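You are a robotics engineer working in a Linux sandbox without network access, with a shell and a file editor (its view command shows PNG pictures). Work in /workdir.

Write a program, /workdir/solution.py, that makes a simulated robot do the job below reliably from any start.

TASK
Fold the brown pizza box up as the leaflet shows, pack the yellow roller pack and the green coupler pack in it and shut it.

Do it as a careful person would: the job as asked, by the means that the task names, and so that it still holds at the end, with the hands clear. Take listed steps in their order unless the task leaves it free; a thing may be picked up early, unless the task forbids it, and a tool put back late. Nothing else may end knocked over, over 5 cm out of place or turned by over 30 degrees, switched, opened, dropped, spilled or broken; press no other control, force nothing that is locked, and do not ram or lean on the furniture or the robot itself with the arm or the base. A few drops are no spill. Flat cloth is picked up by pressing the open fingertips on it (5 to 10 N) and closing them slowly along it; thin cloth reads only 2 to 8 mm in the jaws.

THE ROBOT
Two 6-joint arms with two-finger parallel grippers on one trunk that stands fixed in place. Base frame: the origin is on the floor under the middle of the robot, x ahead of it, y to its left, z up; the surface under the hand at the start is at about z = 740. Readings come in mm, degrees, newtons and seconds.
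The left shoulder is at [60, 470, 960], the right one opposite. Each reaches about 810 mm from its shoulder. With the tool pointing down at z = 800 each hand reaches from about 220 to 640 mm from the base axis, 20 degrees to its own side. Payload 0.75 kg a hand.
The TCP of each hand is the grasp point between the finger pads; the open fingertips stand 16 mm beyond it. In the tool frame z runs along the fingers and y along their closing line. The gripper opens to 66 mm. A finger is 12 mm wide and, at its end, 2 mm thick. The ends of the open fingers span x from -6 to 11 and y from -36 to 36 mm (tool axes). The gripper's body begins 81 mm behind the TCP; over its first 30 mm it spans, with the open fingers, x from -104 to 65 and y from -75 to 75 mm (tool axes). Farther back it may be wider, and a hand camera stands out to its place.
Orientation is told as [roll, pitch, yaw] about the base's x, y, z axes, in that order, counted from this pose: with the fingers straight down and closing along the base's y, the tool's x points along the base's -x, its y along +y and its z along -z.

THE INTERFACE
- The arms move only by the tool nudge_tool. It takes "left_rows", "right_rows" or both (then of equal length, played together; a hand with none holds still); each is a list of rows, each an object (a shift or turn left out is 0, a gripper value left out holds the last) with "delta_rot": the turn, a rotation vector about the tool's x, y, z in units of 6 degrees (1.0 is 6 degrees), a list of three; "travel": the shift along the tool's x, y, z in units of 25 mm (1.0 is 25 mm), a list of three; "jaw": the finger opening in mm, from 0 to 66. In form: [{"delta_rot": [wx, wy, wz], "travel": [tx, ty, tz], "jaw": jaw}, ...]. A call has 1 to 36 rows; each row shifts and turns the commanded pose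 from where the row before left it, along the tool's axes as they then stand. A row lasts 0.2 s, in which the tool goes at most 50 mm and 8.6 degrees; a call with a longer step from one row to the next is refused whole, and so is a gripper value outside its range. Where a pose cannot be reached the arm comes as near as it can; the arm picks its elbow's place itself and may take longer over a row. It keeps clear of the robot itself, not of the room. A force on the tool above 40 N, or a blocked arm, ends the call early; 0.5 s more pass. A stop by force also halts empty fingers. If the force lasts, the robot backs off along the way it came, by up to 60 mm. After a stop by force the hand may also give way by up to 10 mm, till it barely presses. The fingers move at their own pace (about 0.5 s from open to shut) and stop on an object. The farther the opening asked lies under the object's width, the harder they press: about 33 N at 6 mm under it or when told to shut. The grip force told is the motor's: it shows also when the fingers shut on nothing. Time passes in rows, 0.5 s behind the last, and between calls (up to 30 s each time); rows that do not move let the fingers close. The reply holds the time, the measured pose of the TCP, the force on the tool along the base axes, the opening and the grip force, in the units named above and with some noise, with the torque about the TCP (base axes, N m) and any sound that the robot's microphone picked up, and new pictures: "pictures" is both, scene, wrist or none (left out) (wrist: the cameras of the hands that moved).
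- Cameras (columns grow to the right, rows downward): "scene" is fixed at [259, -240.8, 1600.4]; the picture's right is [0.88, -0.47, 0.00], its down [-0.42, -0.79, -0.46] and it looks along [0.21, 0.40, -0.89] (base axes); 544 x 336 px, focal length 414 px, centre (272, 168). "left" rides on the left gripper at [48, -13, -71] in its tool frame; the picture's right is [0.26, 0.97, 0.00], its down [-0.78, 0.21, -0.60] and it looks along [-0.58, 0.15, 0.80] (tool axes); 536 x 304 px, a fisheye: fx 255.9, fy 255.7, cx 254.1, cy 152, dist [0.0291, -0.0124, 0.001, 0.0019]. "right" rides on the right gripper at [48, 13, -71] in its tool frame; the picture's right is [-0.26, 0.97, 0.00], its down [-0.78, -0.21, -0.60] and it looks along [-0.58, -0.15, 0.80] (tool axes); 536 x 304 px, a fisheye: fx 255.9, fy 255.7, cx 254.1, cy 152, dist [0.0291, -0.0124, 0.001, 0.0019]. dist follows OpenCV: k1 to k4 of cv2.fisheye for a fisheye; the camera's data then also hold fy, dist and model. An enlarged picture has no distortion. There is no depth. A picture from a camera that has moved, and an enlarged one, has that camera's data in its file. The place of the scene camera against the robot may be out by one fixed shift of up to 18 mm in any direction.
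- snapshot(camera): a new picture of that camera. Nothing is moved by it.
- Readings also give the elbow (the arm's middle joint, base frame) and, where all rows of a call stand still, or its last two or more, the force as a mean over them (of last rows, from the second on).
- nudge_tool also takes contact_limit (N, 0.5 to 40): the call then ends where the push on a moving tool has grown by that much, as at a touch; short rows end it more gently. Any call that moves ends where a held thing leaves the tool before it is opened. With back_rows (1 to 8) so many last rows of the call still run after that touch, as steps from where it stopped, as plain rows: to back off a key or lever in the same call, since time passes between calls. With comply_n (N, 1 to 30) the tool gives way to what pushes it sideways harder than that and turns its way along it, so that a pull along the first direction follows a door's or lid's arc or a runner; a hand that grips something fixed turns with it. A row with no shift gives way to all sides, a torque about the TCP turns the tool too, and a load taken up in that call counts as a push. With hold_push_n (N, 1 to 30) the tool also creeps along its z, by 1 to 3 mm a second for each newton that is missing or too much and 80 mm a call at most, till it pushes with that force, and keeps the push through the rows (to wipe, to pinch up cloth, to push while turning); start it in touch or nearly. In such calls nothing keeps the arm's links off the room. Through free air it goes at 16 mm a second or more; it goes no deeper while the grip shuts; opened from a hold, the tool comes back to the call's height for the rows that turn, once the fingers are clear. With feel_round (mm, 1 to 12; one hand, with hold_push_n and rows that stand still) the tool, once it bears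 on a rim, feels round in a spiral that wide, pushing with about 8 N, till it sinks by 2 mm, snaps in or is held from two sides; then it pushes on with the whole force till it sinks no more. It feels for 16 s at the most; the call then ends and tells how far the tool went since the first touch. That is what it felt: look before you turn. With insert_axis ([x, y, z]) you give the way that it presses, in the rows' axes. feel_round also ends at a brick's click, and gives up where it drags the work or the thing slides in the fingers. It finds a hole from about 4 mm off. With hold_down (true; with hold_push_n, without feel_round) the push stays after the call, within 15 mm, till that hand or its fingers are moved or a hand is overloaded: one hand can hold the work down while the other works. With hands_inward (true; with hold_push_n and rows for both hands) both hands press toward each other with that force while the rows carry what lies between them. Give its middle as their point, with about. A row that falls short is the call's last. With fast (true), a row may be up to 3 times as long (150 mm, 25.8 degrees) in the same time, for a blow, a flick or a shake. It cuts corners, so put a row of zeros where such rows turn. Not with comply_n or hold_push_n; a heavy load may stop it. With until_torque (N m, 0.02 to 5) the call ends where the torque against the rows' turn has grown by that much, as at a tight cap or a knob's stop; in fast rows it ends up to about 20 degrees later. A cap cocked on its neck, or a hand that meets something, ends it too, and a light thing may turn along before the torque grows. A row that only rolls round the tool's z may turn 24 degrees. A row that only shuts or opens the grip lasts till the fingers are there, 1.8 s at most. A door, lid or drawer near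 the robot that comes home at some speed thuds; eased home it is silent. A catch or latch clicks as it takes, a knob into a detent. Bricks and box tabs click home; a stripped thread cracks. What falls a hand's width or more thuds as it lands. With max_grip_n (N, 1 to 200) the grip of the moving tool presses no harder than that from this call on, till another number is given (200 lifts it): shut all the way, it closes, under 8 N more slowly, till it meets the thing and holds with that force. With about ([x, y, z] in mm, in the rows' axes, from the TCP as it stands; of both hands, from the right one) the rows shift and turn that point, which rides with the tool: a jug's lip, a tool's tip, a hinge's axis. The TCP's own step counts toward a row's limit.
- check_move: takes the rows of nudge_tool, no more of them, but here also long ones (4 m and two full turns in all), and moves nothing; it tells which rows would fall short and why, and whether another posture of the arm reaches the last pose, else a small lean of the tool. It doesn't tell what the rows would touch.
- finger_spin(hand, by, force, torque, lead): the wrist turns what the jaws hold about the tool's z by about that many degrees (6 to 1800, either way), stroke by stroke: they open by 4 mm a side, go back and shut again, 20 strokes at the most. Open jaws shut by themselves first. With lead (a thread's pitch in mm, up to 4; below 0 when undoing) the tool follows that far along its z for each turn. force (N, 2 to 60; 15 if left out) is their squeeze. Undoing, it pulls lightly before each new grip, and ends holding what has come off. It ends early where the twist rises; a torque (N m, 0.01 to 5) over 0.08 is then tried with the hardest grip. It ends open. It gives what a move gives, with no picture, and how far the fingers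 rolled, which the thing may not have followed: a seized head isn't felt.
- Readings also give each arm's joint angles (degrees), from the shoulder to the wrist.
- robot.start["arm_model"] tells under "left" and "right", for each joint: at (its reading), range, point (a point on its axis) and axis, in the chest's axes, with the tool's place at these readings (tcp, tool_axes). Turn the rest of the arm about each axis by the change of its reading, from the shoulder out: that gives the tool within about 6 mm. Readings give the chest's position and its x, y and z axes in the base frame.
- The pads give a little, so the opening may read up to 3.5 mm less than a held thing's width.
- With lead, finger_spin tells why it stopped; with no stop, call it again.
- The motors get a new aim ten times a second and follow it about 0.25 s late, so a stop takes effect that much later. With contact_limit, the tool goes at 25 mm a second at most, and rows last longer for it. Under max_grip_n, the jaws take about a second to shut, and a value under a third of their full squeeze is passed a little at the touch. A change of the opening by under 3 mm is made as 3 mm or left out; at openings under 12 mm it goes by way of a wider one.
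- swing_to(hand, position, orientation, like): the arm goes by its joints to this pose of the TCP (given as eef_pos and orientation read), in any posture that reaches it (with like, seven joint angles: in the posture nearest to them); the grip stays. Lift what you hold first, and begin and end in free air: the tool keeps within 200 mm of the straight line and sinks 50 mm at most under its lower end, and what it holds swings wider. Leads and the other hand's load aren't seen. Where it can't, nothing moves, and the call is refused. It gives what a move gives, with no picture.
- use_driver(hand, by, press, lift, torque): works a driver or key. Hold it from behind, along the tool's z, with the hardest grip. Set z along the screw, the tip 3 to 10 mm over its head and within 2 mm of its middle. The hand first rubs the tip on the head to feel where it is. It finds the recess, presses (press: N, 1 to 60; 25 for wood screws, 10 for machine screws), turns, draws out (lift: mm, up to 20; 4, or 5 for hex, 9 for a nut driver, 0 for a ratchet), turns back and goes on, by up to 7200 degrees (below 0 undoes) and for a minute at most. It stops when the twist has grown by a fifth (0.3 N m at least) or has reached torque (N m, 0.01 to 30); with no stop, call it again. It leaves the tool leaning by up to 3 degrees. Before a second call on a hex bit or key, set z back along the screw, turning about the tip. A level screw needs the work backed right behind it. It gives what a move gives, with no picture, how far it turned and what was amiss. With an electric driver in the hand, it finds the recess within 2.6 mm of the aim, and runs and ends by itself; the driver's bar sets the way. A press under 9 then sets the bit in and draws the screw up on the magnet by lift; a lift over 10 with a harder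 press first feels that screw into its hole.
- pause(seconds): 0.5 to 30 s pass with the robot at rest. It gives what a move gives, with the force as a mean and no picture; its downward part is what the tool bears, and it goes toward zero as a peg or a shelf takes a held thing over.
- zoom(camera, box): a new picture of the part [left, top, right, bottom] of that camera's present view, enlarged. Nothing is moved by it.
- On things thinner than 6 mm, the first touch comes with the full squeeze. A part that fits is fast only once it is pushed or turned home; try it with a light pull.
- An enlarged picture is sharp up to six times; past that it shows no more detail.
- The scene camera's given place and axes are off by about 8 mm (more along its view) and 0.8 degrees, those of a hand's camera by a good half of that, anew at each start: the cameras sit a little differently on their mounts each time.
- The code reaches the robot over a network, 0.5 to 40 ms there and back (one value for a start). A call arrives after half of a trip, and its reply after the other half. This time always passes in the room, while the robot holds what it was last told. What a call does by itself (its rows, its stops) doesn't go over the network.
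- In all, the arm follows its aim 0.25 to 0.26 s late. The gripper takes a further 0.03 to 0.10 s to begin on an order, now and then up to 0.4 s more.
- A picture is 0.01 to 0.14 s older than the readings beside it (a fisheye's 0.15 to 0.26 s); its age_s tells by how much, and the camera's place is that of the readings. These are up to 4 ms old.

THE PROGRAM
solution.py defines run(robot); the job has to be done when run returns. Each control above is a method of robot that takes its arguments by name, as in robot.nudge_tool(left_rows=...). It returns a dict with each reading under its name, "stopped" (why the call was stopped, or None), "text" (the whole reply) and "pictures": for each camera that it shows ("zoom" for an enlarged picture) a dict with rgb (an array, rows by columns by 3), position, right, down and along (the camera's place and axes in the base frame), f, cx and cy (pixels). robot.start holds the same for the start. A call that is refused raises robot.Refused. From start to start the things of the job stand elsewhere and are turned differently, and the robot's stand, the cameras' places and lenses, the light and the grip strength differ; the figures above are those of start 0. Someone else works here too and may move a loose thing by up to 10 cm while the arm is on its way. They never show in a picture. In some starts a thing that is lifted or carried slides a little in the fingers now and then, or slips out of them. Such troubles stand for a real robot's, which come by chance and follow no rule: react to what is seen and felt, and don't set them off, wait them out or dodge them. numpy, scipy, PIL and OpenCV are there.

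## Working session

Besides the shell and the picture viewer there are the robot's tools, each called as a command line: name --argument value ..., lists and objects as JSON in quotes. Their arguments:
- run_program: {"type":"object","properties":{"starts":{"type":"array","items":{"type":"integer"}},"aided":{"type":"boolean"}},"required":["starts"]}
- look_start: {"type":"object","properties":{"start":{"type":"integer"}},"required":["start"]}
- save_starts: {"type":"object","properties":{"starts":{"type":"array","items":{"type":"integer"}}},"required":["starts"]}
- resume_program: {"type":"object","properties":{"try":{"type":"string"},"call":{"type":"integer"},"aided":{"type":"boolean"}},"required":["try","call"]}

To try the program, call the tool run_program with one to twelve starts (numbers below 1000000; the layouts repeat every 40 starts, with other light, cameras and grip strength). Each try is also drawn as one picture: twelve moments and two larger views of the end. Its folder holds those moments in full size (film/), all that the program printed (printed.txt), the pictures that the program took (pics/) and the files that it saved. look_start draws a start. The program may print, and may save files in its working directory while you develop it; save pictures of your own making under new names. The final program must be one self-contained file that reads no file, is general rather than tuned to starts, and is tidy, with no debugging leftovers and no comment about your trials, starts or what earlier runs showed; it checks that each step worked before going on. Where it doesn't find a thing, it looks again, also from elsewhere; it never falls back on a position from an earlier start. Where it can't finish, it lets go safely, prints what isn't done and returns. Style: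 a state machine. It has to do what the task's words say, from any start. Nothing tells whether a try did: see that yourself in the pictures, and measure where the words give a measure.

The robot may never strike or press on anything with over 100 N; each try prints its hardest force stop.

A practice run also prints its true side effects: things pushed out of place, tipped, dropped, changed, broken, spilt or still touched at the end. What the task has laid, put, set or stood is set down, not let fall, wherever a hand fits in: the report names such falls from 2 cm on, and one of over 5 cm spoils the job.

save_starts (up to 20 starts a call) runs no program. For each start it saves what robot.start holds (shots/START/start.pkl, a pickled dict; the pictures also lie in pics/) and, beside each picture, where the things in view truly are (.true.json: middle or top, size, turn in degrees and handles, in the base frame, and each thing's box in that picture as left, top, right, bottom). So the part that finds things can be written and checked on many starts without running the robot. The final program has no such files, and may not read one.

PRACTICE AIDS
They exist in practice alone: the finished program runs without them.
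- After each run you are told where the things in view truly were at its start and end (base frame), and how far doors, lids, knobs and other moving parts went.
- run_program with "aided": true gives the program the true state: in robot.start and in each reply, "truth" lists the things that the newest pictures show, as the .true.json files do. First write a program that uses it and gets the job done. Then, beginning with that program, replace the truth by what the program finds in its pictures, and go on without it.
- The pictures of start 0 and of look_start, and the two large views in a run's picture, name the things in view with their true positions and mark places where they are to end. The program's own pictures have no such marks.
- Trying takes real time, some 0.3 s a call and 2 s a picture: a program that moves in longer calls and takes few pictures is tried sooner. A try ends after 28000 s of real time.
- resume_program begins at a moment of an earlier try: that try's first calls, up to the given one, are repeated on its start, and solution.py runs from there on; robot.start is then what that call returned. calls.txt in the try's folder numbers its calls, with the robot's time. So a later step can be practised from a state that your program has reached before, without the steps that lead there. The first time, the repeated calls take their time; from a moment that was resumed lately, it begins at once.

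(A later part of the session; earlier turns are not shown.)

```bash
cd /workdir && ls && wc -l src/*.py lab.py steps.py && cat build.py && cat src/a_geom.py src/b_arm.py
```

```text
__pycache__
build.py
cal6.pkl
cal6b.pkl
dev.py
fitlib.py
kin.py
lab.py
log.txt
main.py
mont.py
pics
runs
shots
solution.py
src
src_old
start0
steps.py
t1.py
t10.py
t11.py
t2.py
t3.py
t4.py
t5.py
t6.py
t7.py
t8.py
t9.py
util.py
view
   84 src/a_geom.py
  266 src/b_arm.py
  149 src/c_card.py
  231 src/d_see.py
  139 src/e_sight.py
  240 src/f_moves.py
  335 src/g_job.py
   99 lab.py
   79 steps.py
 1622 total
import glob
def source(skip=()):
    return ''.join(open(f).read() for f in sorted(glob.glob('/workdir/src/[a-y]_*.py')))
if __name__=='__main__':
    open('/workdir/main.py','w').write(source())
"""Fold a pizza box from its flat blank, pack two packs in it and shut the lid.

Units are mm, degrees and newtons; poses are 4 x 4 matrices. The box frame lies on the table under the
middle of the box's floor, with x toward the far side wall and y toward the lid.
"""
from functools import cached_property
from itertools import combinations, product

import cv2
import numpy as np
from scipy.optimize import least_squares
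from scipy.spatial import ConvexHull
from scipy.spatial.transform import Rotation

RAD = np.pi / 180
TABLE = 740.0
X, Y, Z = np.eye(3)


class Failure(Exception):
    """A step that cannot be finished."""


# ---------------------------------------------------------------- geometry

def sin(angle):
    return np.sin(angle * RAD)


def cos(angle):
    return np.cos(angle * RAD)


def unit(v):
    return v / (np.linalg.norm(v, axis=-1, keepdims=True) + 1e-12)


def shift(x=0.0, y=0.0, z=0.0):
    pose = np.eye(4)
    pose[:3, 3] = x, y, z
    return pose


def turn(axis, angle):
    """Rotation about a unit axis through the origin."""
    x, y, z = axis
    cross = np.array([[0, -z, y], [z, 0, -x], [-y, x, 0]])
    pose = np.eye(4)
    pose[:3, :3] += sin(angle) * cross + (1 - cos(angle)) * cross @ cross
    return pose


def twist(v):
    """Pose from a shift and a rotation vector."""
    return shift(*v[:3]) @ turn(unit(v[3:]), np.linalg.norm(v[3:]))


def untwist(pose):
    return np.r_[pose[:3, 3], Rotation.from_matrix(pose[:3, :3]).as_rotvec() / RAD]


def invert(pose):
    return np.linalg.inv(pose)


def apply(pose, points):
    return np.asarray(points, float) @ pose[:3, :3].T + pose[:3, 3]


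def blend(a, b, share):
    return a @ twist(share * untwist(invert(a) @ b))


def steps(a, b, size):
    """Values from a to b, both included, at most size apart."""
    return np.linspace(a, b, 1 + max(1, int(np.ceil(abs(b - a) / size))))


DOWN = np.diag([-1.0, 1.0, -1.0, 1.0])


def leaning(toward, lean, yaw):
    """A tool that points down, yawed, with its top leant toward a compass direction."""
    return turn((-sin(toward), cos(toward), 0), lean) @ turn(Z, yaw) @ DOWN


# ---------------------------------------------------------------- arms

UPPER_ARM = np.array([59.55, 0.0, 300.0])
FOREARM, HAND = 300.0, 199.7
FLANGE = turn(Y, 90)
LOWEST = np.array([-170, -95, 26, -165, 18, -168])
HIGHEST = np.array([170, 67, 162, 165, 120, 168])
EASY_LOW = np.array([-170, -60, 52, -120, 33, -145])
EASY_HIGH = np.array([170, 60, 140, 120, 105, 145])
STIFFNESS = np.array([130, 265, 227, 30, 37, 10]) * RAD * 1000    # N mm for a degree
PLAY = np.array([0.04, 0.18, 0.1, 0.06, 0.05, 0.03])              # how far a link trails its motor
OPEN = 66.0
TIP_X, TIP_Z, TIP_HALF = 4.2, 16.0, 5.8                           # the fingers' ends in the tool frame


def stretch(q):
    """How far out the wrist is from the shoulder, in metres."""
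    return 0.306 * sin(q[1] + 11.2) + 0.3 * sin(q[1] + q[2])


def friction(q):
    """How far each moving joint trails its command."""
    return np.array([0.14, 0.38 + 0.95 * stretch(q), 0.36, 0.21, 0.2, 0.13])


def sag(q):
    return np.array([0, 0.15 + 2.15 * stretch(q), 0.42, 0, 0, 0])


def tip(y=0.0):
    """The middle of a finger's end, y from the tool's axis."""
    return np.array([TIP_X, y, TIP_Z])


def tool_at(point, attitude, y=0.0):
    """The tool pose with this attitude that puts tip(y) at a point."""
    return shift(*point) @ attitude @ shift(*-tip(y))


class Arm:
    """One arm, moved in true joint angles: its calibration, sag, friction and load are fed forward."""

    def __init__(self, link, name):
        self.link, self.name = link, name
        self.side = 1 if name == "right" else -1
        self.shoulder = np.array([60.0, -470.0 * self.side, 960.0])
        self.offset = np.zeros(6)       # true joint angles less the readings
        self.camera = invert(self.reading()) @ View(link.state["pictures"][name]).told
        self.mount = np.zeros(6)        # twist of the camera from that told place
        self.blind = None               # pixels of the camera that the open fingers hide
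        self.trim = np.zeros(6)
        self.drag = np.zeros(6)         # sense of each joint's last motion
        self.load = np.zeros(6)
        self.jaw = OPEN
        self.adrift = True              # whether the commanded pose is only roughly known
        self.command = self.reading()
        self.aim = self.inverse(self.command)

    def chain(self, q):
        """The frames of the six joints and of the tool."""
        s = self.side
        frames = [shift(*self.shoulder) @ turn(Z, s * q[0])]
        for step in (turn(Y, q[1]), shift(*UPPER_ARM) @ turn(Y, q[2] - 90), shift(FOREARM) @ turn(X, s * q[3]),
                     turn(Y, q[4]), turn(X, s * q[5]), shift(HAND) @ FLANGE):
            frames.append(frames[-1] @ step)
        return frames

    def forward(self, q):
        return self.chain(q)[-1]

    def inverse(self, poses):
        """Joint angles for one or many tool poses; not a number beyond the arm's length."""
        wrist = poses[..., :3, 3] - HAND * poses[..., :3, 2] - self.shoulder
        upper, span = np.linalg.norm(UPPER_ARM), np.linalg.norm(wrist, axis=-1)
        span = np.where((span < upper + FOREARM) & (span > 50), span, np.nan)
        crook = np.arctan2(UPPER_ARM[0], UPPER_ARM[2]) / RAD
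        rise = np.arccos((upper ** 2 + span ** 2 - FOREARM ** 2) / (2 * upper * span)) / RAD
        bend = np.arccos((upper ** 2 + FOREARM ** 2 - span ** 2) / (2 * upper * FOREARM)) / RAD
        waist = np.arctan2(wrist[..., 1], wrist[..., 0]) / RAD
        lift = np.arccos(wrist[..., 2] / span) / RAD - rise - crook
        elbow = 180 - bend + crook
        pitch = lift + elbow - 90
        along = np.stack([cos(waist) * cos(pitch), sin(waist) * cos(pitch), -sin(pitch)], axis=-1)
        across = np.stack([-sin(waist), cos(waist), 0 * waist], axis=-1)
        m = np.stack([along, across, np.cross(along, across)], axis=-2) @ poses[..., :3, :3]
        return np.stack([self.side * waist, lift, elbow, self.side * np.arctan2(m[..., 1, 2], -m[..., 2, 2]) / RAD,
                         np.arccos(np.clip(m[..., 0, 2], -1, 1)) / RAD,
                         self.side * np.arctan2(m[..., 0, 1], -m[..., 0, 0]) / RAD], axis=-1)

    def strain(self, poses):
        """How awkward each series of tool poses is; infinite where the arm cannot go through it."""
        q = self.inverse(poses) - self.offset
        possible = ((q > LOWEST) & (q < HIGHEST)).all(axis=(-2, -1))
        possible &= (abs(np.diff(q, axis=-2)) < 110).all(axis=(-2, -1))
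        excess = np.maximum(0, np.maximum(EASY_LOW - q, q - EASY_HIGH)).sum(axis=-1).max(axis=-1)
        return np.where(possible, excess, np.inf)

    def torques(self, q, wrench):
        """Joint torques for a force and a moment about the TCP."""
        frames = self.chain(q)
        axes = np.array([f[:3, k] for f, k in zip(frames, (2, 1, 1, 0, 1, 0))])
        axes[[0, 3, 5]] *= self.side
        levers = frames[-1][:3, 3] - np.array([f[:3, 3] for f in frames[:6]])
        return np.cross(axes, levers) @ wrench[:3] + axes @ wrench[3:]

    def lag(self, at=0.0):
        """From where tip(at) is to where it is aimed."""
        return apply(self.goal(), tip(at)) - apply(self.pose(), tip(at))

    def softness(self, at=0.0):
        """The matrix that takes a force at tip(at) to how far it gives way."""
        lever = self.goal()[:3, :3] @ tip(at)
        torques = np.array([self.torques(self.aim, np.r_[axis, np.cross(lever, axis)]) for axis in (X, Y, Z)])
        return torques / STIFFNESS @ torques.T * RAD

    def reading(self):
        roll, pitch, yaw = self.link.state[self.name + "_orientation"]
        return shift(*self.link.state[self.name + "_eef_pos"]) @ turn(Z, yaw) @ turn(Y, pitch) @ turn(X, roll) @ DOWN

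    def joints(self):
        """The true joint angles, from the readings."""
        read = self.inverse(self.reading())
        effort = (self.inverse(self.command) - read + sag(read)) / friction(read)
        return read + self.offset - PLAY * np.clip(effort, -1, 1)

    def pose(self):
        return self.forward(self.joints())

    def eye(self, pose):
        return pose @ self.camera @ twist(self.mount)

    def rest_pose(self):
        swing = turn(Z, self.side * getattr(self, "rest_swing", -45))
        return shift(*self.shoulder[:2], TABLE + 270) @ swing @ shift(230) @ DOWN

    def goal(self):
        return self.forward(self.aim)

    def gap(self):
        return self.link.state[self.name + "_finger_gap"]

    def force(self):
        return np.array(self.link.state[self.name + "_contact_force"])

    def anchor(self, pose):
        """Swing to a pose as it is read, which makes the commanded pose known."""
        angles = Rotation.from_matrix((pose @ DOWN)[:3, :3]).as_euler("xyz", degrees=True)
        self.link.call("swing_to", hand=self.name, position=pose[:3, 3].tolist(), orientation=angles.tolist())
        self.command, self.trim, self.drag, self.load = pose, np.zeros(6), np.zeros(6), np.zeros(6)
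        self.aim, self.adrift = self.joints(), False

    def send(self, targets, **options):
        """Command a list of (joint readings, opening), a row each; steps too long for a row are split."""
        rows, poses, pose = [], [], self.command
        for q, jaw in targets:
            start, end = pose, self.forward(q)
            step = untwist(invert(start) @ end)
            count = int(max(np.linalg.norm(step[:3]) / 48, np.linalg.norm(step[3:]) / 8.4)) + 1
            for k in range(1, count + 1):
                before, pose = pose, blend(start, end, k / count)
                step = untwist(invert(before) @ pose)
                rows.append({"travel": (step[:3] / 25).tolist(), "delta_rot": (step[3:] / 6).tolist(),
                             "jaw": float(np.clip(jaw, 0, OPEN))})
                poses.append(pose)
        for first in range(0, len(rows), 36):
            reply = self.link.call("nudge_tool", **{self.name + "_rows": rows[first:first + 36]}, **options)
            self.command, self.jaw = poses[first:first + 36][-1], rows[first:first + 36][-1]["jaw"]
            if reply["stopped"]:
                read = self.inverse(self.reading())
                self.command, self.adrift = self.forward(read - 0.85 * sag(read)), True
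                self.aim, self.load = self.joints(), np.zeros(6)
                return False
        return True

    def feed(self, q):
        yielding = (friction(q) + PLAY) * self.drag + self.torques(q, self.load) / STIFFNESS
        return q - self.offset + self.trim - sag(q) + yielding

    def follow(self, path, push=(0, 0, 0), at=0.0, rest=0, **options):
        """Play a list of (true joint angles, opening), pushing at tip(at) with one force, or one for each."""
        if not np.isfinite([q for q, _ in path]).all():
            raise Failure(f"the {self.name} hand cannot reach far enough")
        targets, start = [], self.load
        for k, ((q, jaw), force) in enumerate(zip(path, np.broadcast_to(push, (len(path), 3)))):
            motion = q - self.aim
            if abs(motion).max() > 1e-3:
                self.drag = np.tanh(motion / max(0.02, 0.06 * abs(motion).max()))
            wrench = np.r_[force, np.cross(self.forward(q)[:3, :3] @ tip(at), force)]
            self.load = start + (wrench - start) * min(1.0, (k + 1) / min(2, len(path)))
            self.aim = q
            targets.append((self.feed(q), jaw))
        return self.send(targets + targets[-1:] * rest, **options)

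    def move(self, way, mm=10.0, degrees=4.0, push=(0, 0, 0), **options):
        """Go along straight lines through poses, or (pose, opening) pairs, so far in a row."""
        way = way if isinstance(way, list) else [way]
        path, forces, pose, jaw = [], [], self.goal(), self.jaw
        for item, force in zip(way, np.broadcast_to(push, (len(way), 3))):
            end, end_jaw = item if isinstance(item, tuple) else (item, jaw)
            step = untwist(invert(pose) @ end)
            count = int(max(np.linalg.norm(step[:3]) / mm, np.linalg.norm(step[3:]) / degrees) - 1e-3) + 1
            for share in np.arange(1, count + 1) / count:
                path.append((self.inverse(blend(pose, end, share)), jaw + share * (end_jaw - jaw)))
                forces.append(force)
            pose, jaw = end, end_jaw
        return self.follow(path, forces, **options)

    def grip(self, jaw, rows=3, **options):
        return self.send([(self.inverse(self.command), jaw)] * rows, **options)

    def settle(self, tolerance=1.0, tries=2):
        """Trim away what is left between the aim and the measured pose, in free air."""
        for _ in range(tries):
            error = self.aim - self.joints()
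            miss = untwist(invert(self.pose()) @ self.goal())
            if np.linalg.norm(miss[:3]) < tolerance and np.linalg.norm(miss[3:]) < 0.4 * tolerance:
                return
            sense = np.where(abs(error) > 0.06, np.sign(error), self.drag)
            onward = sense * self.drag > 0.5
            self.trim += np.where(onward | (abs(self.drag) < 0.5), 0.8, 0.5) * error
            self.drag = np.where(onward, sense, 0.8 * sense)
            self.send([(self.feed(self.aim), self.jaw)])

    def raised(self, q, height):
        """The joints with the tool lifted to a height over the table, drawn in where the arm is too short."""
        pose = self.forward(q)
        if pose[2, 3] >= TABLE + height:
            return q
        pose[2, 3] = TABLE + height
        while not self.inverse(pose)[2] > 24:
            pose[:2, 3] += 3 * unit(self.shoulder[:2] - pose[:2, 3])
        return self.inverse(pose)

    def route(self, start, end, height):
        """Joint angles for each row of a way up to a height, across by the joints and down."""
        up, over = self.raised(start, height), self.raised(end, height)
        path = []
        for a, b, floor in ((start, up, 0), (up, over, height), (over, end, 0)):
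            first, last = self.forward(a), self.forward(b)
            count = int(np.ceil(max(abs(b - a).max() / 7.5, np.linalg.norm((last - first)[:3, 3]) / 30) - 1e-3))
            for share in np.arange(1, count + 1) / max(count, 1):
                path.append(self.raised(a + share * (b - a), floor) if floor else self.inverse(blend(first, last, share)))
        return path or [end]

    def travel(self, path, jaw=OPEN):
        self.trim = 0.5 * self.trim
        if not self.follow([(q, jaw) for q in path], rest=1):
            raise Failure(f"the {self.name} arm was stopped on its way")

    def go(self, pose, height):
        self.travel(self.route(self.aim, self.inverse(pose), height))


class Link:
    """The robot's controls and its latest readings."""

    def __init__(self, robot):
        self.robot, self.state = robot, robot.start

    def call(self, control, **arguments):
        reply = getattr(self.robot, control)(**arguments)
        if "left_eef_pos" in reply:
            self.state = reply
        return reply
```

```bash
cd /workdir && cat src/c_card.py src/f_moves.py
```

```text
# ---------------------------------------------------------------- the blank

CARD = 3.0
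SIDE, FRONT, EAR, WING, LID, FLAP = 91.5, 81.6, 78.15, 86.9, 134.7, 288.0     # creases, from the floor's middle
TOP, INNER, INNER_EDGE = 134.6, 141.3, 193.0
WALL, EAR_LENGTH, WING_WIDTH, FLAP_LENGTH = 53.4, 60.3, 45.4, 45.6
CREASE_MOMENT = 220.0       # N mm, about what a long crease takes once it yields
SIDES = (("far", 1), ("near", -1))


def mirrored(half):
    return half + [(-x, y) for x, y in reversed(half)]


def blank():
    """name: (parent, the crease's outward direction, its distance, the outline as it lies flat)."""
    panels = {
        "floor": (None, None, 0, mirrored([(SIDE, -FRONT), (SIDE, FRONT)])),
        "front": ("floor", -Y, FRONT, mirrored([(92.7, -FRONT), (92.7, -TOP)])),
        "top": ("front", -Y, TOP, mirrored([(89.2, -TOP), (88.9, -INNER)])),
        "inner": ("top", -Y, INNER, mirrored([(88.9, -INNER), (86.1, -193), (68, -193), (66, -195.9),
                                              (34.5, -195.9), (32.5, -193)])),
        "back": ("floor", Y, FRONT, mirrored([(92.7, FRONT), (92.7, LID)])),
        "lid": ("back", Y, LID, mirrored([(87.4, LID), (87.4, FLAP)])),
        "flap": ("lid", Y, FLAP, mirrored([(82.7, FLAP), (70.7, 333.6)])),
    }
    wall = [(SIDE, -EAR), (144.9, -EAR), (144.9, EAR), (SIDE, EAR)]
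    ear = [(94.7, EAR), (142.9, EAR), (143, 118.3), (132.9, 138.5), (94.7, 138.5)]
    wing = [(WING, 141.1), (96.3, 143.3), (105.7, 149.6), (114.9, 159.8), (123.7, 173.7), (132.4, 191),
            (132.3, 264.4), (WING, 282.2)]
    for side, s in SIDES:
        panels[side + " wall"] = ("floor", s * X, SIDE, [(s * x, y) for x, y in wall])
        panels[side + " wing"] = ("lid", s * X, WING, [(s * x, y) for x, y in wing])
        for end, e in (("front", -1), ("back", 1)):
            panels[f"{side} {end} ear"] = (side + " wall", e * Y, EAR, [(s * x, e * y) for x, y in ear])
    return panels


PANELS = blank()
CREASES = list(PANELS)[1:]
OUTLINES = [np.array(panel[3], np.float32) for panel in PANELS.values()]


def rim_samples():
    """Points along the panels' outlines: the panel's number, the point and the outward direction."""
    owners, points, outward = [], [], []
    for number, outline in enumerate(OUTLINES):
        sense = np.sign(cv2.contourArea(outline, oriented=True))
        for a, b in zip(outline, np.roll(outline, -1, axis=0)):
            length = np.linalg.norm(b - a)
            count = int((length - 2) / 6)
            for k in range(count):
                owners.append(number)
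                points.append([*(a + unit(b - a) * (2 + (k + 0.5) / count * (length - 4))), 0])
                outward.append(sense * np.cross([*unit(b - a), 0], Z))
    return np.array(owners), np.array(points), np.array(outward)


def fine_outline(outline):
    """An outline with corners every 20 mm, so that it stays true in a fisheye."""
    pairs = zip(outline, np.roll(outline, -1, axis=0))
    points = np.vstack([np.linspace(a, b, int(np.linalg.norm(b - a) / 20) + 1, endpoint=False) for a, b in pairs])
    return np.c_[points, np.zeros(len(points))]


def panel_mask(outline):
    """A panel drawn at two pixels a millimetre, with the origin at pixel (400, 400)."""
    return cv2.fillPoly(np.zeros((1100, 800), np.uint8), [np.round(outline * 2 + 400).astype(np.int32)], 1) > 0


def face_samples(number):
    """Points all over a panel, its rim included."""
    grid = np.mgrid[-144:145:9, -198:340:9, 0:1].reshape(3, -1).T
    inside = PANEL_MASKS[number][grid[:, 1] * 2 + 400, grid[:, 0] * 2 + 400]
    return np.vstack([grid[inside], RIM_POINT[RIM_OWNER == number], FINE_OUTLINES[number]])


RIM_OWNER, RIM_POINT, RIM_OUTWARD = rim_samples()
FINE_OUTLINES = [fine_outline(outline) for outline in OUTLINES]
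PANEL_MASKS = [panel_mask(outline) for outline in OUTLINES]
FACES = {name: face_samples(number) for number, name in enumerate(PANELS)}
FACE_OWNER = np.repeat(list(FACES), [len(face) for face in FACES.values()])


class Box:
    """Where the blank lies and how far each crease is folded."""

    NAMES = ["x", "y", "yaw"] + CREASES

    def __init__(self, values=None):
        self.values = np.zeros(len(self.NAMES)) if values is None else np.array(values, float)

    def __getitem__(self, name):
        return self.values[self.NAMES.index(name)]

    def placed(self, x, y, yaw):
        return Box([x, y, yaw, *self.values[3:]])

    def folded(self, angles):
        return Box([angles.get(name, value) for name, value in zip(self.NAMES, self.values)])

    def frame(self):
        return shift(self["x"], self["y"], TABLE) @ turn(Z, self["yaw"])

    @cached_property
    def local(self):
        """For each panel, the pose in the box frame that takes its flat outline to the middle of its thickness."""
        poses = {"floor": shift(z=CARD / 2)}
        for name, angle in zip(CREASES, self.values[3:]):
            parent, outward, distance, _ = PANELS[name]
            fold = turn((outward[1], -outward[0], 0), angle)
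            fold[:3, 3] = distance * (outward - fold[:3, :3] @ outward)
            poses[name] = poses[parent] @ fold
        return poses

    @cached_property
    def cloud(self):
        """Points all over the card, in the box frame."""
        return np.vstack([apply(self.local[name], face) for name, face in FACES.items()])

    def panels(self):
        return self.frame() @ np.array(list(self.local.values()))

    def outlines(self):
        return [apply(pose, outline) for pose, outline in zip(self.panels(), FINE_OUTLINES)]

    def rim(self, eye):
        """The rim samples on the faces that are turned toward an eye, and their outward directions."""
        poses = self.panels()
        facing = np.sign(np.einsum("ij,ij->i", eye - poses[:, :3, 3], poses[:, :3, 2]))
        local = RIM_POINT + np.outer(facing[RIM_OWNER], Z * CARD / 2)
        turns = poses[RIM_OWNER, :3, :3]
        return (np.einsum("nij,nj->ni", turns, local) + poses[RIM_OWNER, :3, 3],
                np.einsum("nij,nj->ni", turns, RIM_OUTWARD))

    def first_hit(self, eye, points):
        """How far behind each point the ray from an eye first meets another panel than the point's own."""
        length = np.linalg.norm(points - eye, axis=1)
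        nearest = np.full(len(points), np.inf)
        for number, (pose, mask) in enumerate(zip(self.panels(), PANEL_MASKS)):
            start = apply(invert(pose), eye)
            rays = (points - eye) @ pose[:3, :3]
            share = (np.sign(start[2]) * CARD / 2 - start[2]) / (rays[:, 2] + 1e-9)
            cell = np.clip((start[:2] + share[:, None] * rays[:, :2]) * 2 + 400.5, 0, [799, 1099]).astype(int)
            hit = mask[cell[:, 1], cell[:, 0]] & (share > 0) & (RIM_OWNER != number)
            nearest[hit] = np.minimum(nearest[hit], (share[hit] - 1) * length[hit])
        return nearest


# ---------------------------------------------------------------- the hand's shape

def block(xs, ys, zs):
    return np.array(list(product(xs, ys, zs)), float)


def faces(corners):
    return np.unique(ConvexHull(corners).equations.round(4), axis=0)


FINGER = np.vstack([block((-1.6, 10), (0, 2), (TIP_Z,)), block((-27, 27), (6.5, 30), (-59,)),
                    block((-27, 27), (8, 42), (-81,))])
BODY = [block((-28, 28), (-52, 52), (-81, -130)), block((-104, -28), (-24, 24), (-95, -135)),
        block((28, 65), (-30, 30), (-60, -100)), block((-40, 40), (-35, 35), (-130, -240))]
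FINGER_FACES, BODY_FACES = faces(FINGER), [faces(part) for part in BODY]
BODY_POINTS = np.unique([(a + b) / 2 for part in BODY for a, b in product(part, part) if (a != b).sum() < 2], axis=0)


def outside(planes, points):
    """About how far points are from a convex solid."""
    return (points @ planes[:, :3].T + planes[:, 3]).max(axis=-1)


def from_fingers(points, gap):
    return outside(FINGER_FACES, np.stack([points[..., 0], abs(points[..., 1]) - gap / 2, points[..., 2]], axis=-1))


def from_body(points):
    return np.min([outside(planes, points) for planes in BODY_FACES], axis=0)


def hand_points(gap):
    finger = np.vstack([FINGER, (FINGER[:4] + FINGER[4:8]) / 2]) + Y * gap / 2
    return np.vstack([BODY_POINTS, finger, finger * [1, -1, 1]])


def standing(point, attitude, y=0.0):
    """The tool pose in which the lower corner of tip(y) is at the height of a point, and its middle over it."""
    return tool_at(np.asarray(point) + Z * TIP_HALF * abs(attitude[2, 0]), attitude, y)


def touching(box, panel, spot, attitude, gap, y):
    """The tool pose in which the finger at y just touches a panel's outer face, with its end over a spot."""
    pose = box.local[panel]
    normal = -pose[:3, 2]
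    across = abs(normal @ attitude[:3, 0]) * TIP_HALF + CARD / 2
    start = tool_at(apply(pose, spot) + across * normal, attitude, y)
    face = apply(invert(start) @ pose, FACES[panel] - Z * CARD / 2)
    backs = np.arange(0.0, 45, 1.5)
    points = face - backs[:, None, None] * (normal @ attitude[:3, :3])
    inside = (from_fingers(points, gap) < 0) & (points[..., 1] * y >= 0)
    back = backs[inside.any(axis=1)].max(initial=-1.0) + 1.0
    return shift(*back * normal) @ start, back


# ---------------------------------------------------------------- moves, in the box frame

def shapes(box, creases, stations, size):
    """The box at small steps along stations, each a row of angles for some creases."""
    rows = [np.array(stations[0], float)]
    for station in stations[1:]:
        start = rows[-1]
        count = max(1, int(np.ceil(abs(station - start).sum() / size)))
        rows += [start + (station - start) * (k + 1) / count for k in range(count)]
    return [box.folded(dict(zip(creases, row))) for row in rows]


class Move:
    """One way for a hand to do something: keys of (tool pose, opening, shape of the box), the first in free air."""

    touches = ()        # the panels that the fingers may touch
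    footing = ()        # points that have to be over the table
    pushes = None       # a point and a direction, where the move pushes the blank along the table
    cost = 0.0

    def __init__(self, keys):
        self.keys = keys

    @cached_property
    def checks(self):
        last = getattr(self, 'peak', len(self.keys) - 1)
        return self.keys[:2] + self.keys[last:1:-max(1, last // 6)][::-1]

    @cached_property
    def poses(self):
        return np.array([pose for pose, _, _ in self.checks])

    @cached_property
    def points(self):
        return np.vstack([apply(pose, hand_points(gap)) for pose, gap, _ in self.checks])

    @cached_property
    def crowding(self):
        """A cost for coming near the table, or near card that is not to be touched."""
        least = min(apply(pose, BODY_POINTS)[:, 2].min() for pose in self.poses) - 6
        for pose, gap, box in self.checks:
            raised = box.cloud[:, 2] > 6
            points = apply(invert(pose), box.cloud[raised])
            others = points[~np.isin(FACE_OWNER[raised], self.touches)]
            least = min(least, from_body(points).min(initial=99) - 2, from_fingers(others, gap).min(initial=99))
        return 2 * max(0.0, 13 - least) if least > 3 else np.inf


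class Prop(Move):
    """Both open fingertips pressed on the floor, to hold the blank or to slide it."""

    def __init__(self, box, x, y, heading, lean, z=CARD):
        self.spot = np.array([x, y, z])
        attitude = turn(Z, heading) @ turn(Y, lean) @ DOWN
        self.footing = [self.spot + s * attitude[:3, 1] * OPEN / 2 for s in (-1, 1)]
        self.cost = abs(lean) / 12
        super().__init__([(standing(self.spot + height * Z, attitude), OPEN, box) for height in (70, 1)])

    @classmethod
    def all(cls, box):
        choices = product((-40, 0, 40), (-55, -25, 25, 55, 85), range(0, 360, 30), (0, 18, -18, 32, -32))
        props = [cls(box, *choice) for choice in choices]
        reach = LID - 8 if abs(box["back"]) < 2 else FRONT - 8
        return [prop for prop in props if min(y for _, y, _ in prop.footing) < FRONT - 8
                and all(abs(x) < SIDE - 10 and 8 - FRONT < y < reach for x, y, _ in prop.footing)]


class Lift(Move):
    """The outer pad takes a lying panel by its edge and raises it, with the chain of panels that it ends.

    With one corner of the fingertip pressed against the edge, the finger rocks over onto its other corner.
    That lifts the edge by a few millimetres, enough for the second corner to turn in under it.
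    """

    ROLL, YAW = -8.0, 10.0

    def __init__(self, chain, edge, depth, roll, way, along, rock, flip, keep=1.0):
        outward = PANELS[chain[-1]][1]
        axis = np.cross(outward, Z)
        self.flip, self.touches = flip, chain

        def attitude(lean, yaw, roll=self.ROLL):
            heading = np.arctan2(-outward[0], outward[1]) / RAD + 90 * (1 - flip)
            return turn(Z, yaw) @ turn(axis, roll) @ turn(outward, lean) @ turn(Z, heading) @ DOWN

        def under_edge(box):
            """The fingertip's place, the last panel's slope, the tool's roll and the way that the edge goes."""
            slope = sum(box[name] for name in chain)
            rolled = np.interp(slope, (10, 35), (self.ROLL, roll))
            corner = apply(box.local[chain[-1]], edge * outward + along * abs(axis) - Z * CARD / 2)
            pad = max(slope, 85 + rolled)
            point = corner - np.interp(slope, (0, 77), (4, depth)) * (cos(pad) * outward + sin(pad) * Z)
            point[2] = max(point[2], 0)
            return point, slope, rolled, unit(np.cross(axis, corner - PANELS[chain[0]][2] * outward))

        start, _, rolled, _ = under_edge(way[0])
        self.lying = start[2] < 5
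        self.outward, self.pushes = outward, (start, outward)
        yaw = self.YAW * np.sign(rock)
        if self.lying:
            start[2] = 0
            self.footing = [start - 2 * outward, start + 14 * outward]
            down = standing(start + 7 * outward, attitude(0, yaw), flip * OPEN / 2)
            self.rocking = [standing(start + height * Z, attitude(*turns), flip * OPEN / 2) for height, *turns in
                            ((0, 0, yaw), (0, rock / 2, yaw), (0, rock, yaw), (0, rock, -yaw / 2), (6, rock, -yaw / 2))]
        else:
            down = standing(start + 12 * outward, attitude(keep * rock, 0, rolled), flip * OPEN / 2)
        keys = [(shift(*10 * outward + 60 * Z) @ down, OPEN, way[0]), (down, OPEN, way[0])]
        self.forces, self.onward = [0 * Z, 0 * Z], [Z, Z]
        for box in way:
            point, slope, rolled, onward = under_edge(box)
            if self.lying and point[2] < 7:
                continue
            gap = np.interp(slope, (25, 75), (OPEN, 30))
            early = np.interp(point[2], (10, 35), (1, 0)) if self.lying and slope < 90 else 0.0
            turned = attitude(rock * (keep + early * (1 - keep)), -early * yaw / 2, rolled)
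            keys.append((standing(point, turned, flip * gap / 2), gap, box))
            needed = CREASE_MOMENT / (edge - PANELS[chain[0]][2]) * min(1.0, box[chain[0]] / 14)
            hugging = np.interp(point[2], (8, 20, 45), (9, 4, 0)) if slope < 90 else 0.0
            self.forces.append(needed * onward + hugging * np.cross(axis, onward))
            self.onward.append(onward)
        super().__init__(keys)


class Sweep(Move):
    """The shut fingertips push a standing panel round."""

    def __init__(self, panel, spot, way, attitude):
        self.touches = (panel,)
        touches = [touching(box, panel, spot, attitude, 0.0, 0.0) for box in way]
        beside = shift(*-12 * way[0].local[panel][:3, 2]) @ touches[0][0]
        self.cost = max(back for _, back in touches) / 3
        super().__init__([(shift(z=55) @ beside, 0.0, way[0]), (beside, 0.0, way[0])]
                         + [(pose, 0.0, box) for (pose, _), box in zip(touches, way)])


class Curl(Move):
    """The inner finger folds a panel over and down, till the jaws stand astride it and the wall that it hangs from."""

    def __init__(self, chain, along, depths, way, lean, flip, sink=0.0, roll=0.0):
        wall, panel = chain[0], chain[-1]
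        self.touches, self.flip = chain, flip
        self.outward = outward = PANELS[wall][1]
        axis = np.cross(outward, Z)
        upright = way[-1].local[wall] @ turn(axis, -90)
        upright[:3, 3] = 0
        heading = np.arctan2(-outward[0], outward[1]) / RAD + 90 * (1 - flip)
        self.attitude = lambda rolled: upright @ turn(axis, rolled) @ turn(outward, lean) @ turn(Z, heading) @ DOWN
        keys, self.forces, self.onward = [], [0 * Z] * 2, [Z] * 2
        for box in way:
            folded = sum(box[name] for name in chain[1:])
            depth = np.interp(folded, (100, 150), depths)
            attitude = self.attitude(np.interp(folded, (110, 150), (0, roll)))
            spot = (PANELS[panel][2] + depth) * outward + along * abs(axis)
            pose, _ = touching(box, panel, spot, attitude, OPEN, -flip * OPEN / 2)
            end = apply(pose, tip(-flip * OPEN / 2))
            span = apply(invert(way[-1].local[wall]), end)[2] + CARD / 2
            gap = min(OPEN, span + np.interp(folded, (20, 80, 105, 125), (200, 30, 10, 0)))
            keys.append((tool_at(end, attitude, -flip * gap / 2), gap, box))
            normal = box.local[panel][:3, 2]
            self.onward.append(unit(normal + np.interp(folded, (90, 120), (0, 5)) * attitude[:3, 2]))
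            self.forces.append(np.interp(folded, (15, 40), (2.5, 4)) * normal)
        for depth in steps(0, sink, 3)[1:] if sink else ():
            keys.append((shift(z=-depth) @ keys[len(way) - 1][0], gap, box))
            self.onward.append(attitude[:3, 2])
            self.forces.append(4 * attitude[:3, 2])
        beside = shift(*-12 * way[0].local[panel][:3, 2]) @ keys[0][0]
        super().__init__([(beside @ shift(z=-45), OPEN, way[0]), (beside, OPEN, way[0])] + keys)


class Carry(Move):
    """The jaws grip a panel by its faces and take it along a way and back; they come turned as for the way's start."""

    def __init__(self, box, panel, spot, heading, flip, way, back, touches=(), gap=50.0):
        self.touches, self.peak = (panel, *touches), len(way) + 1
        inward = -apply(turn(Z, heading), X)
        grasp = np.eye(4)
        grasp[:3, :3] = np.c_[np.cross(flip * Z, inward), flip * Z, inward]
        grasp = tool_at(spot, grasp)
        poses = [shape.local[panel] @ grasp for shape in way + back[1:]]
        first = shift(*apply(box.local[panel], spot) - apply(poses[0], tip())) @ poses[0]
        super().__init__([(first @ shift(z=-42), gap, box), (first, gap, box)]
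                         + [(pose, 0.0, shape) for pose, shape in zip(poses, way + back[1:])])
```

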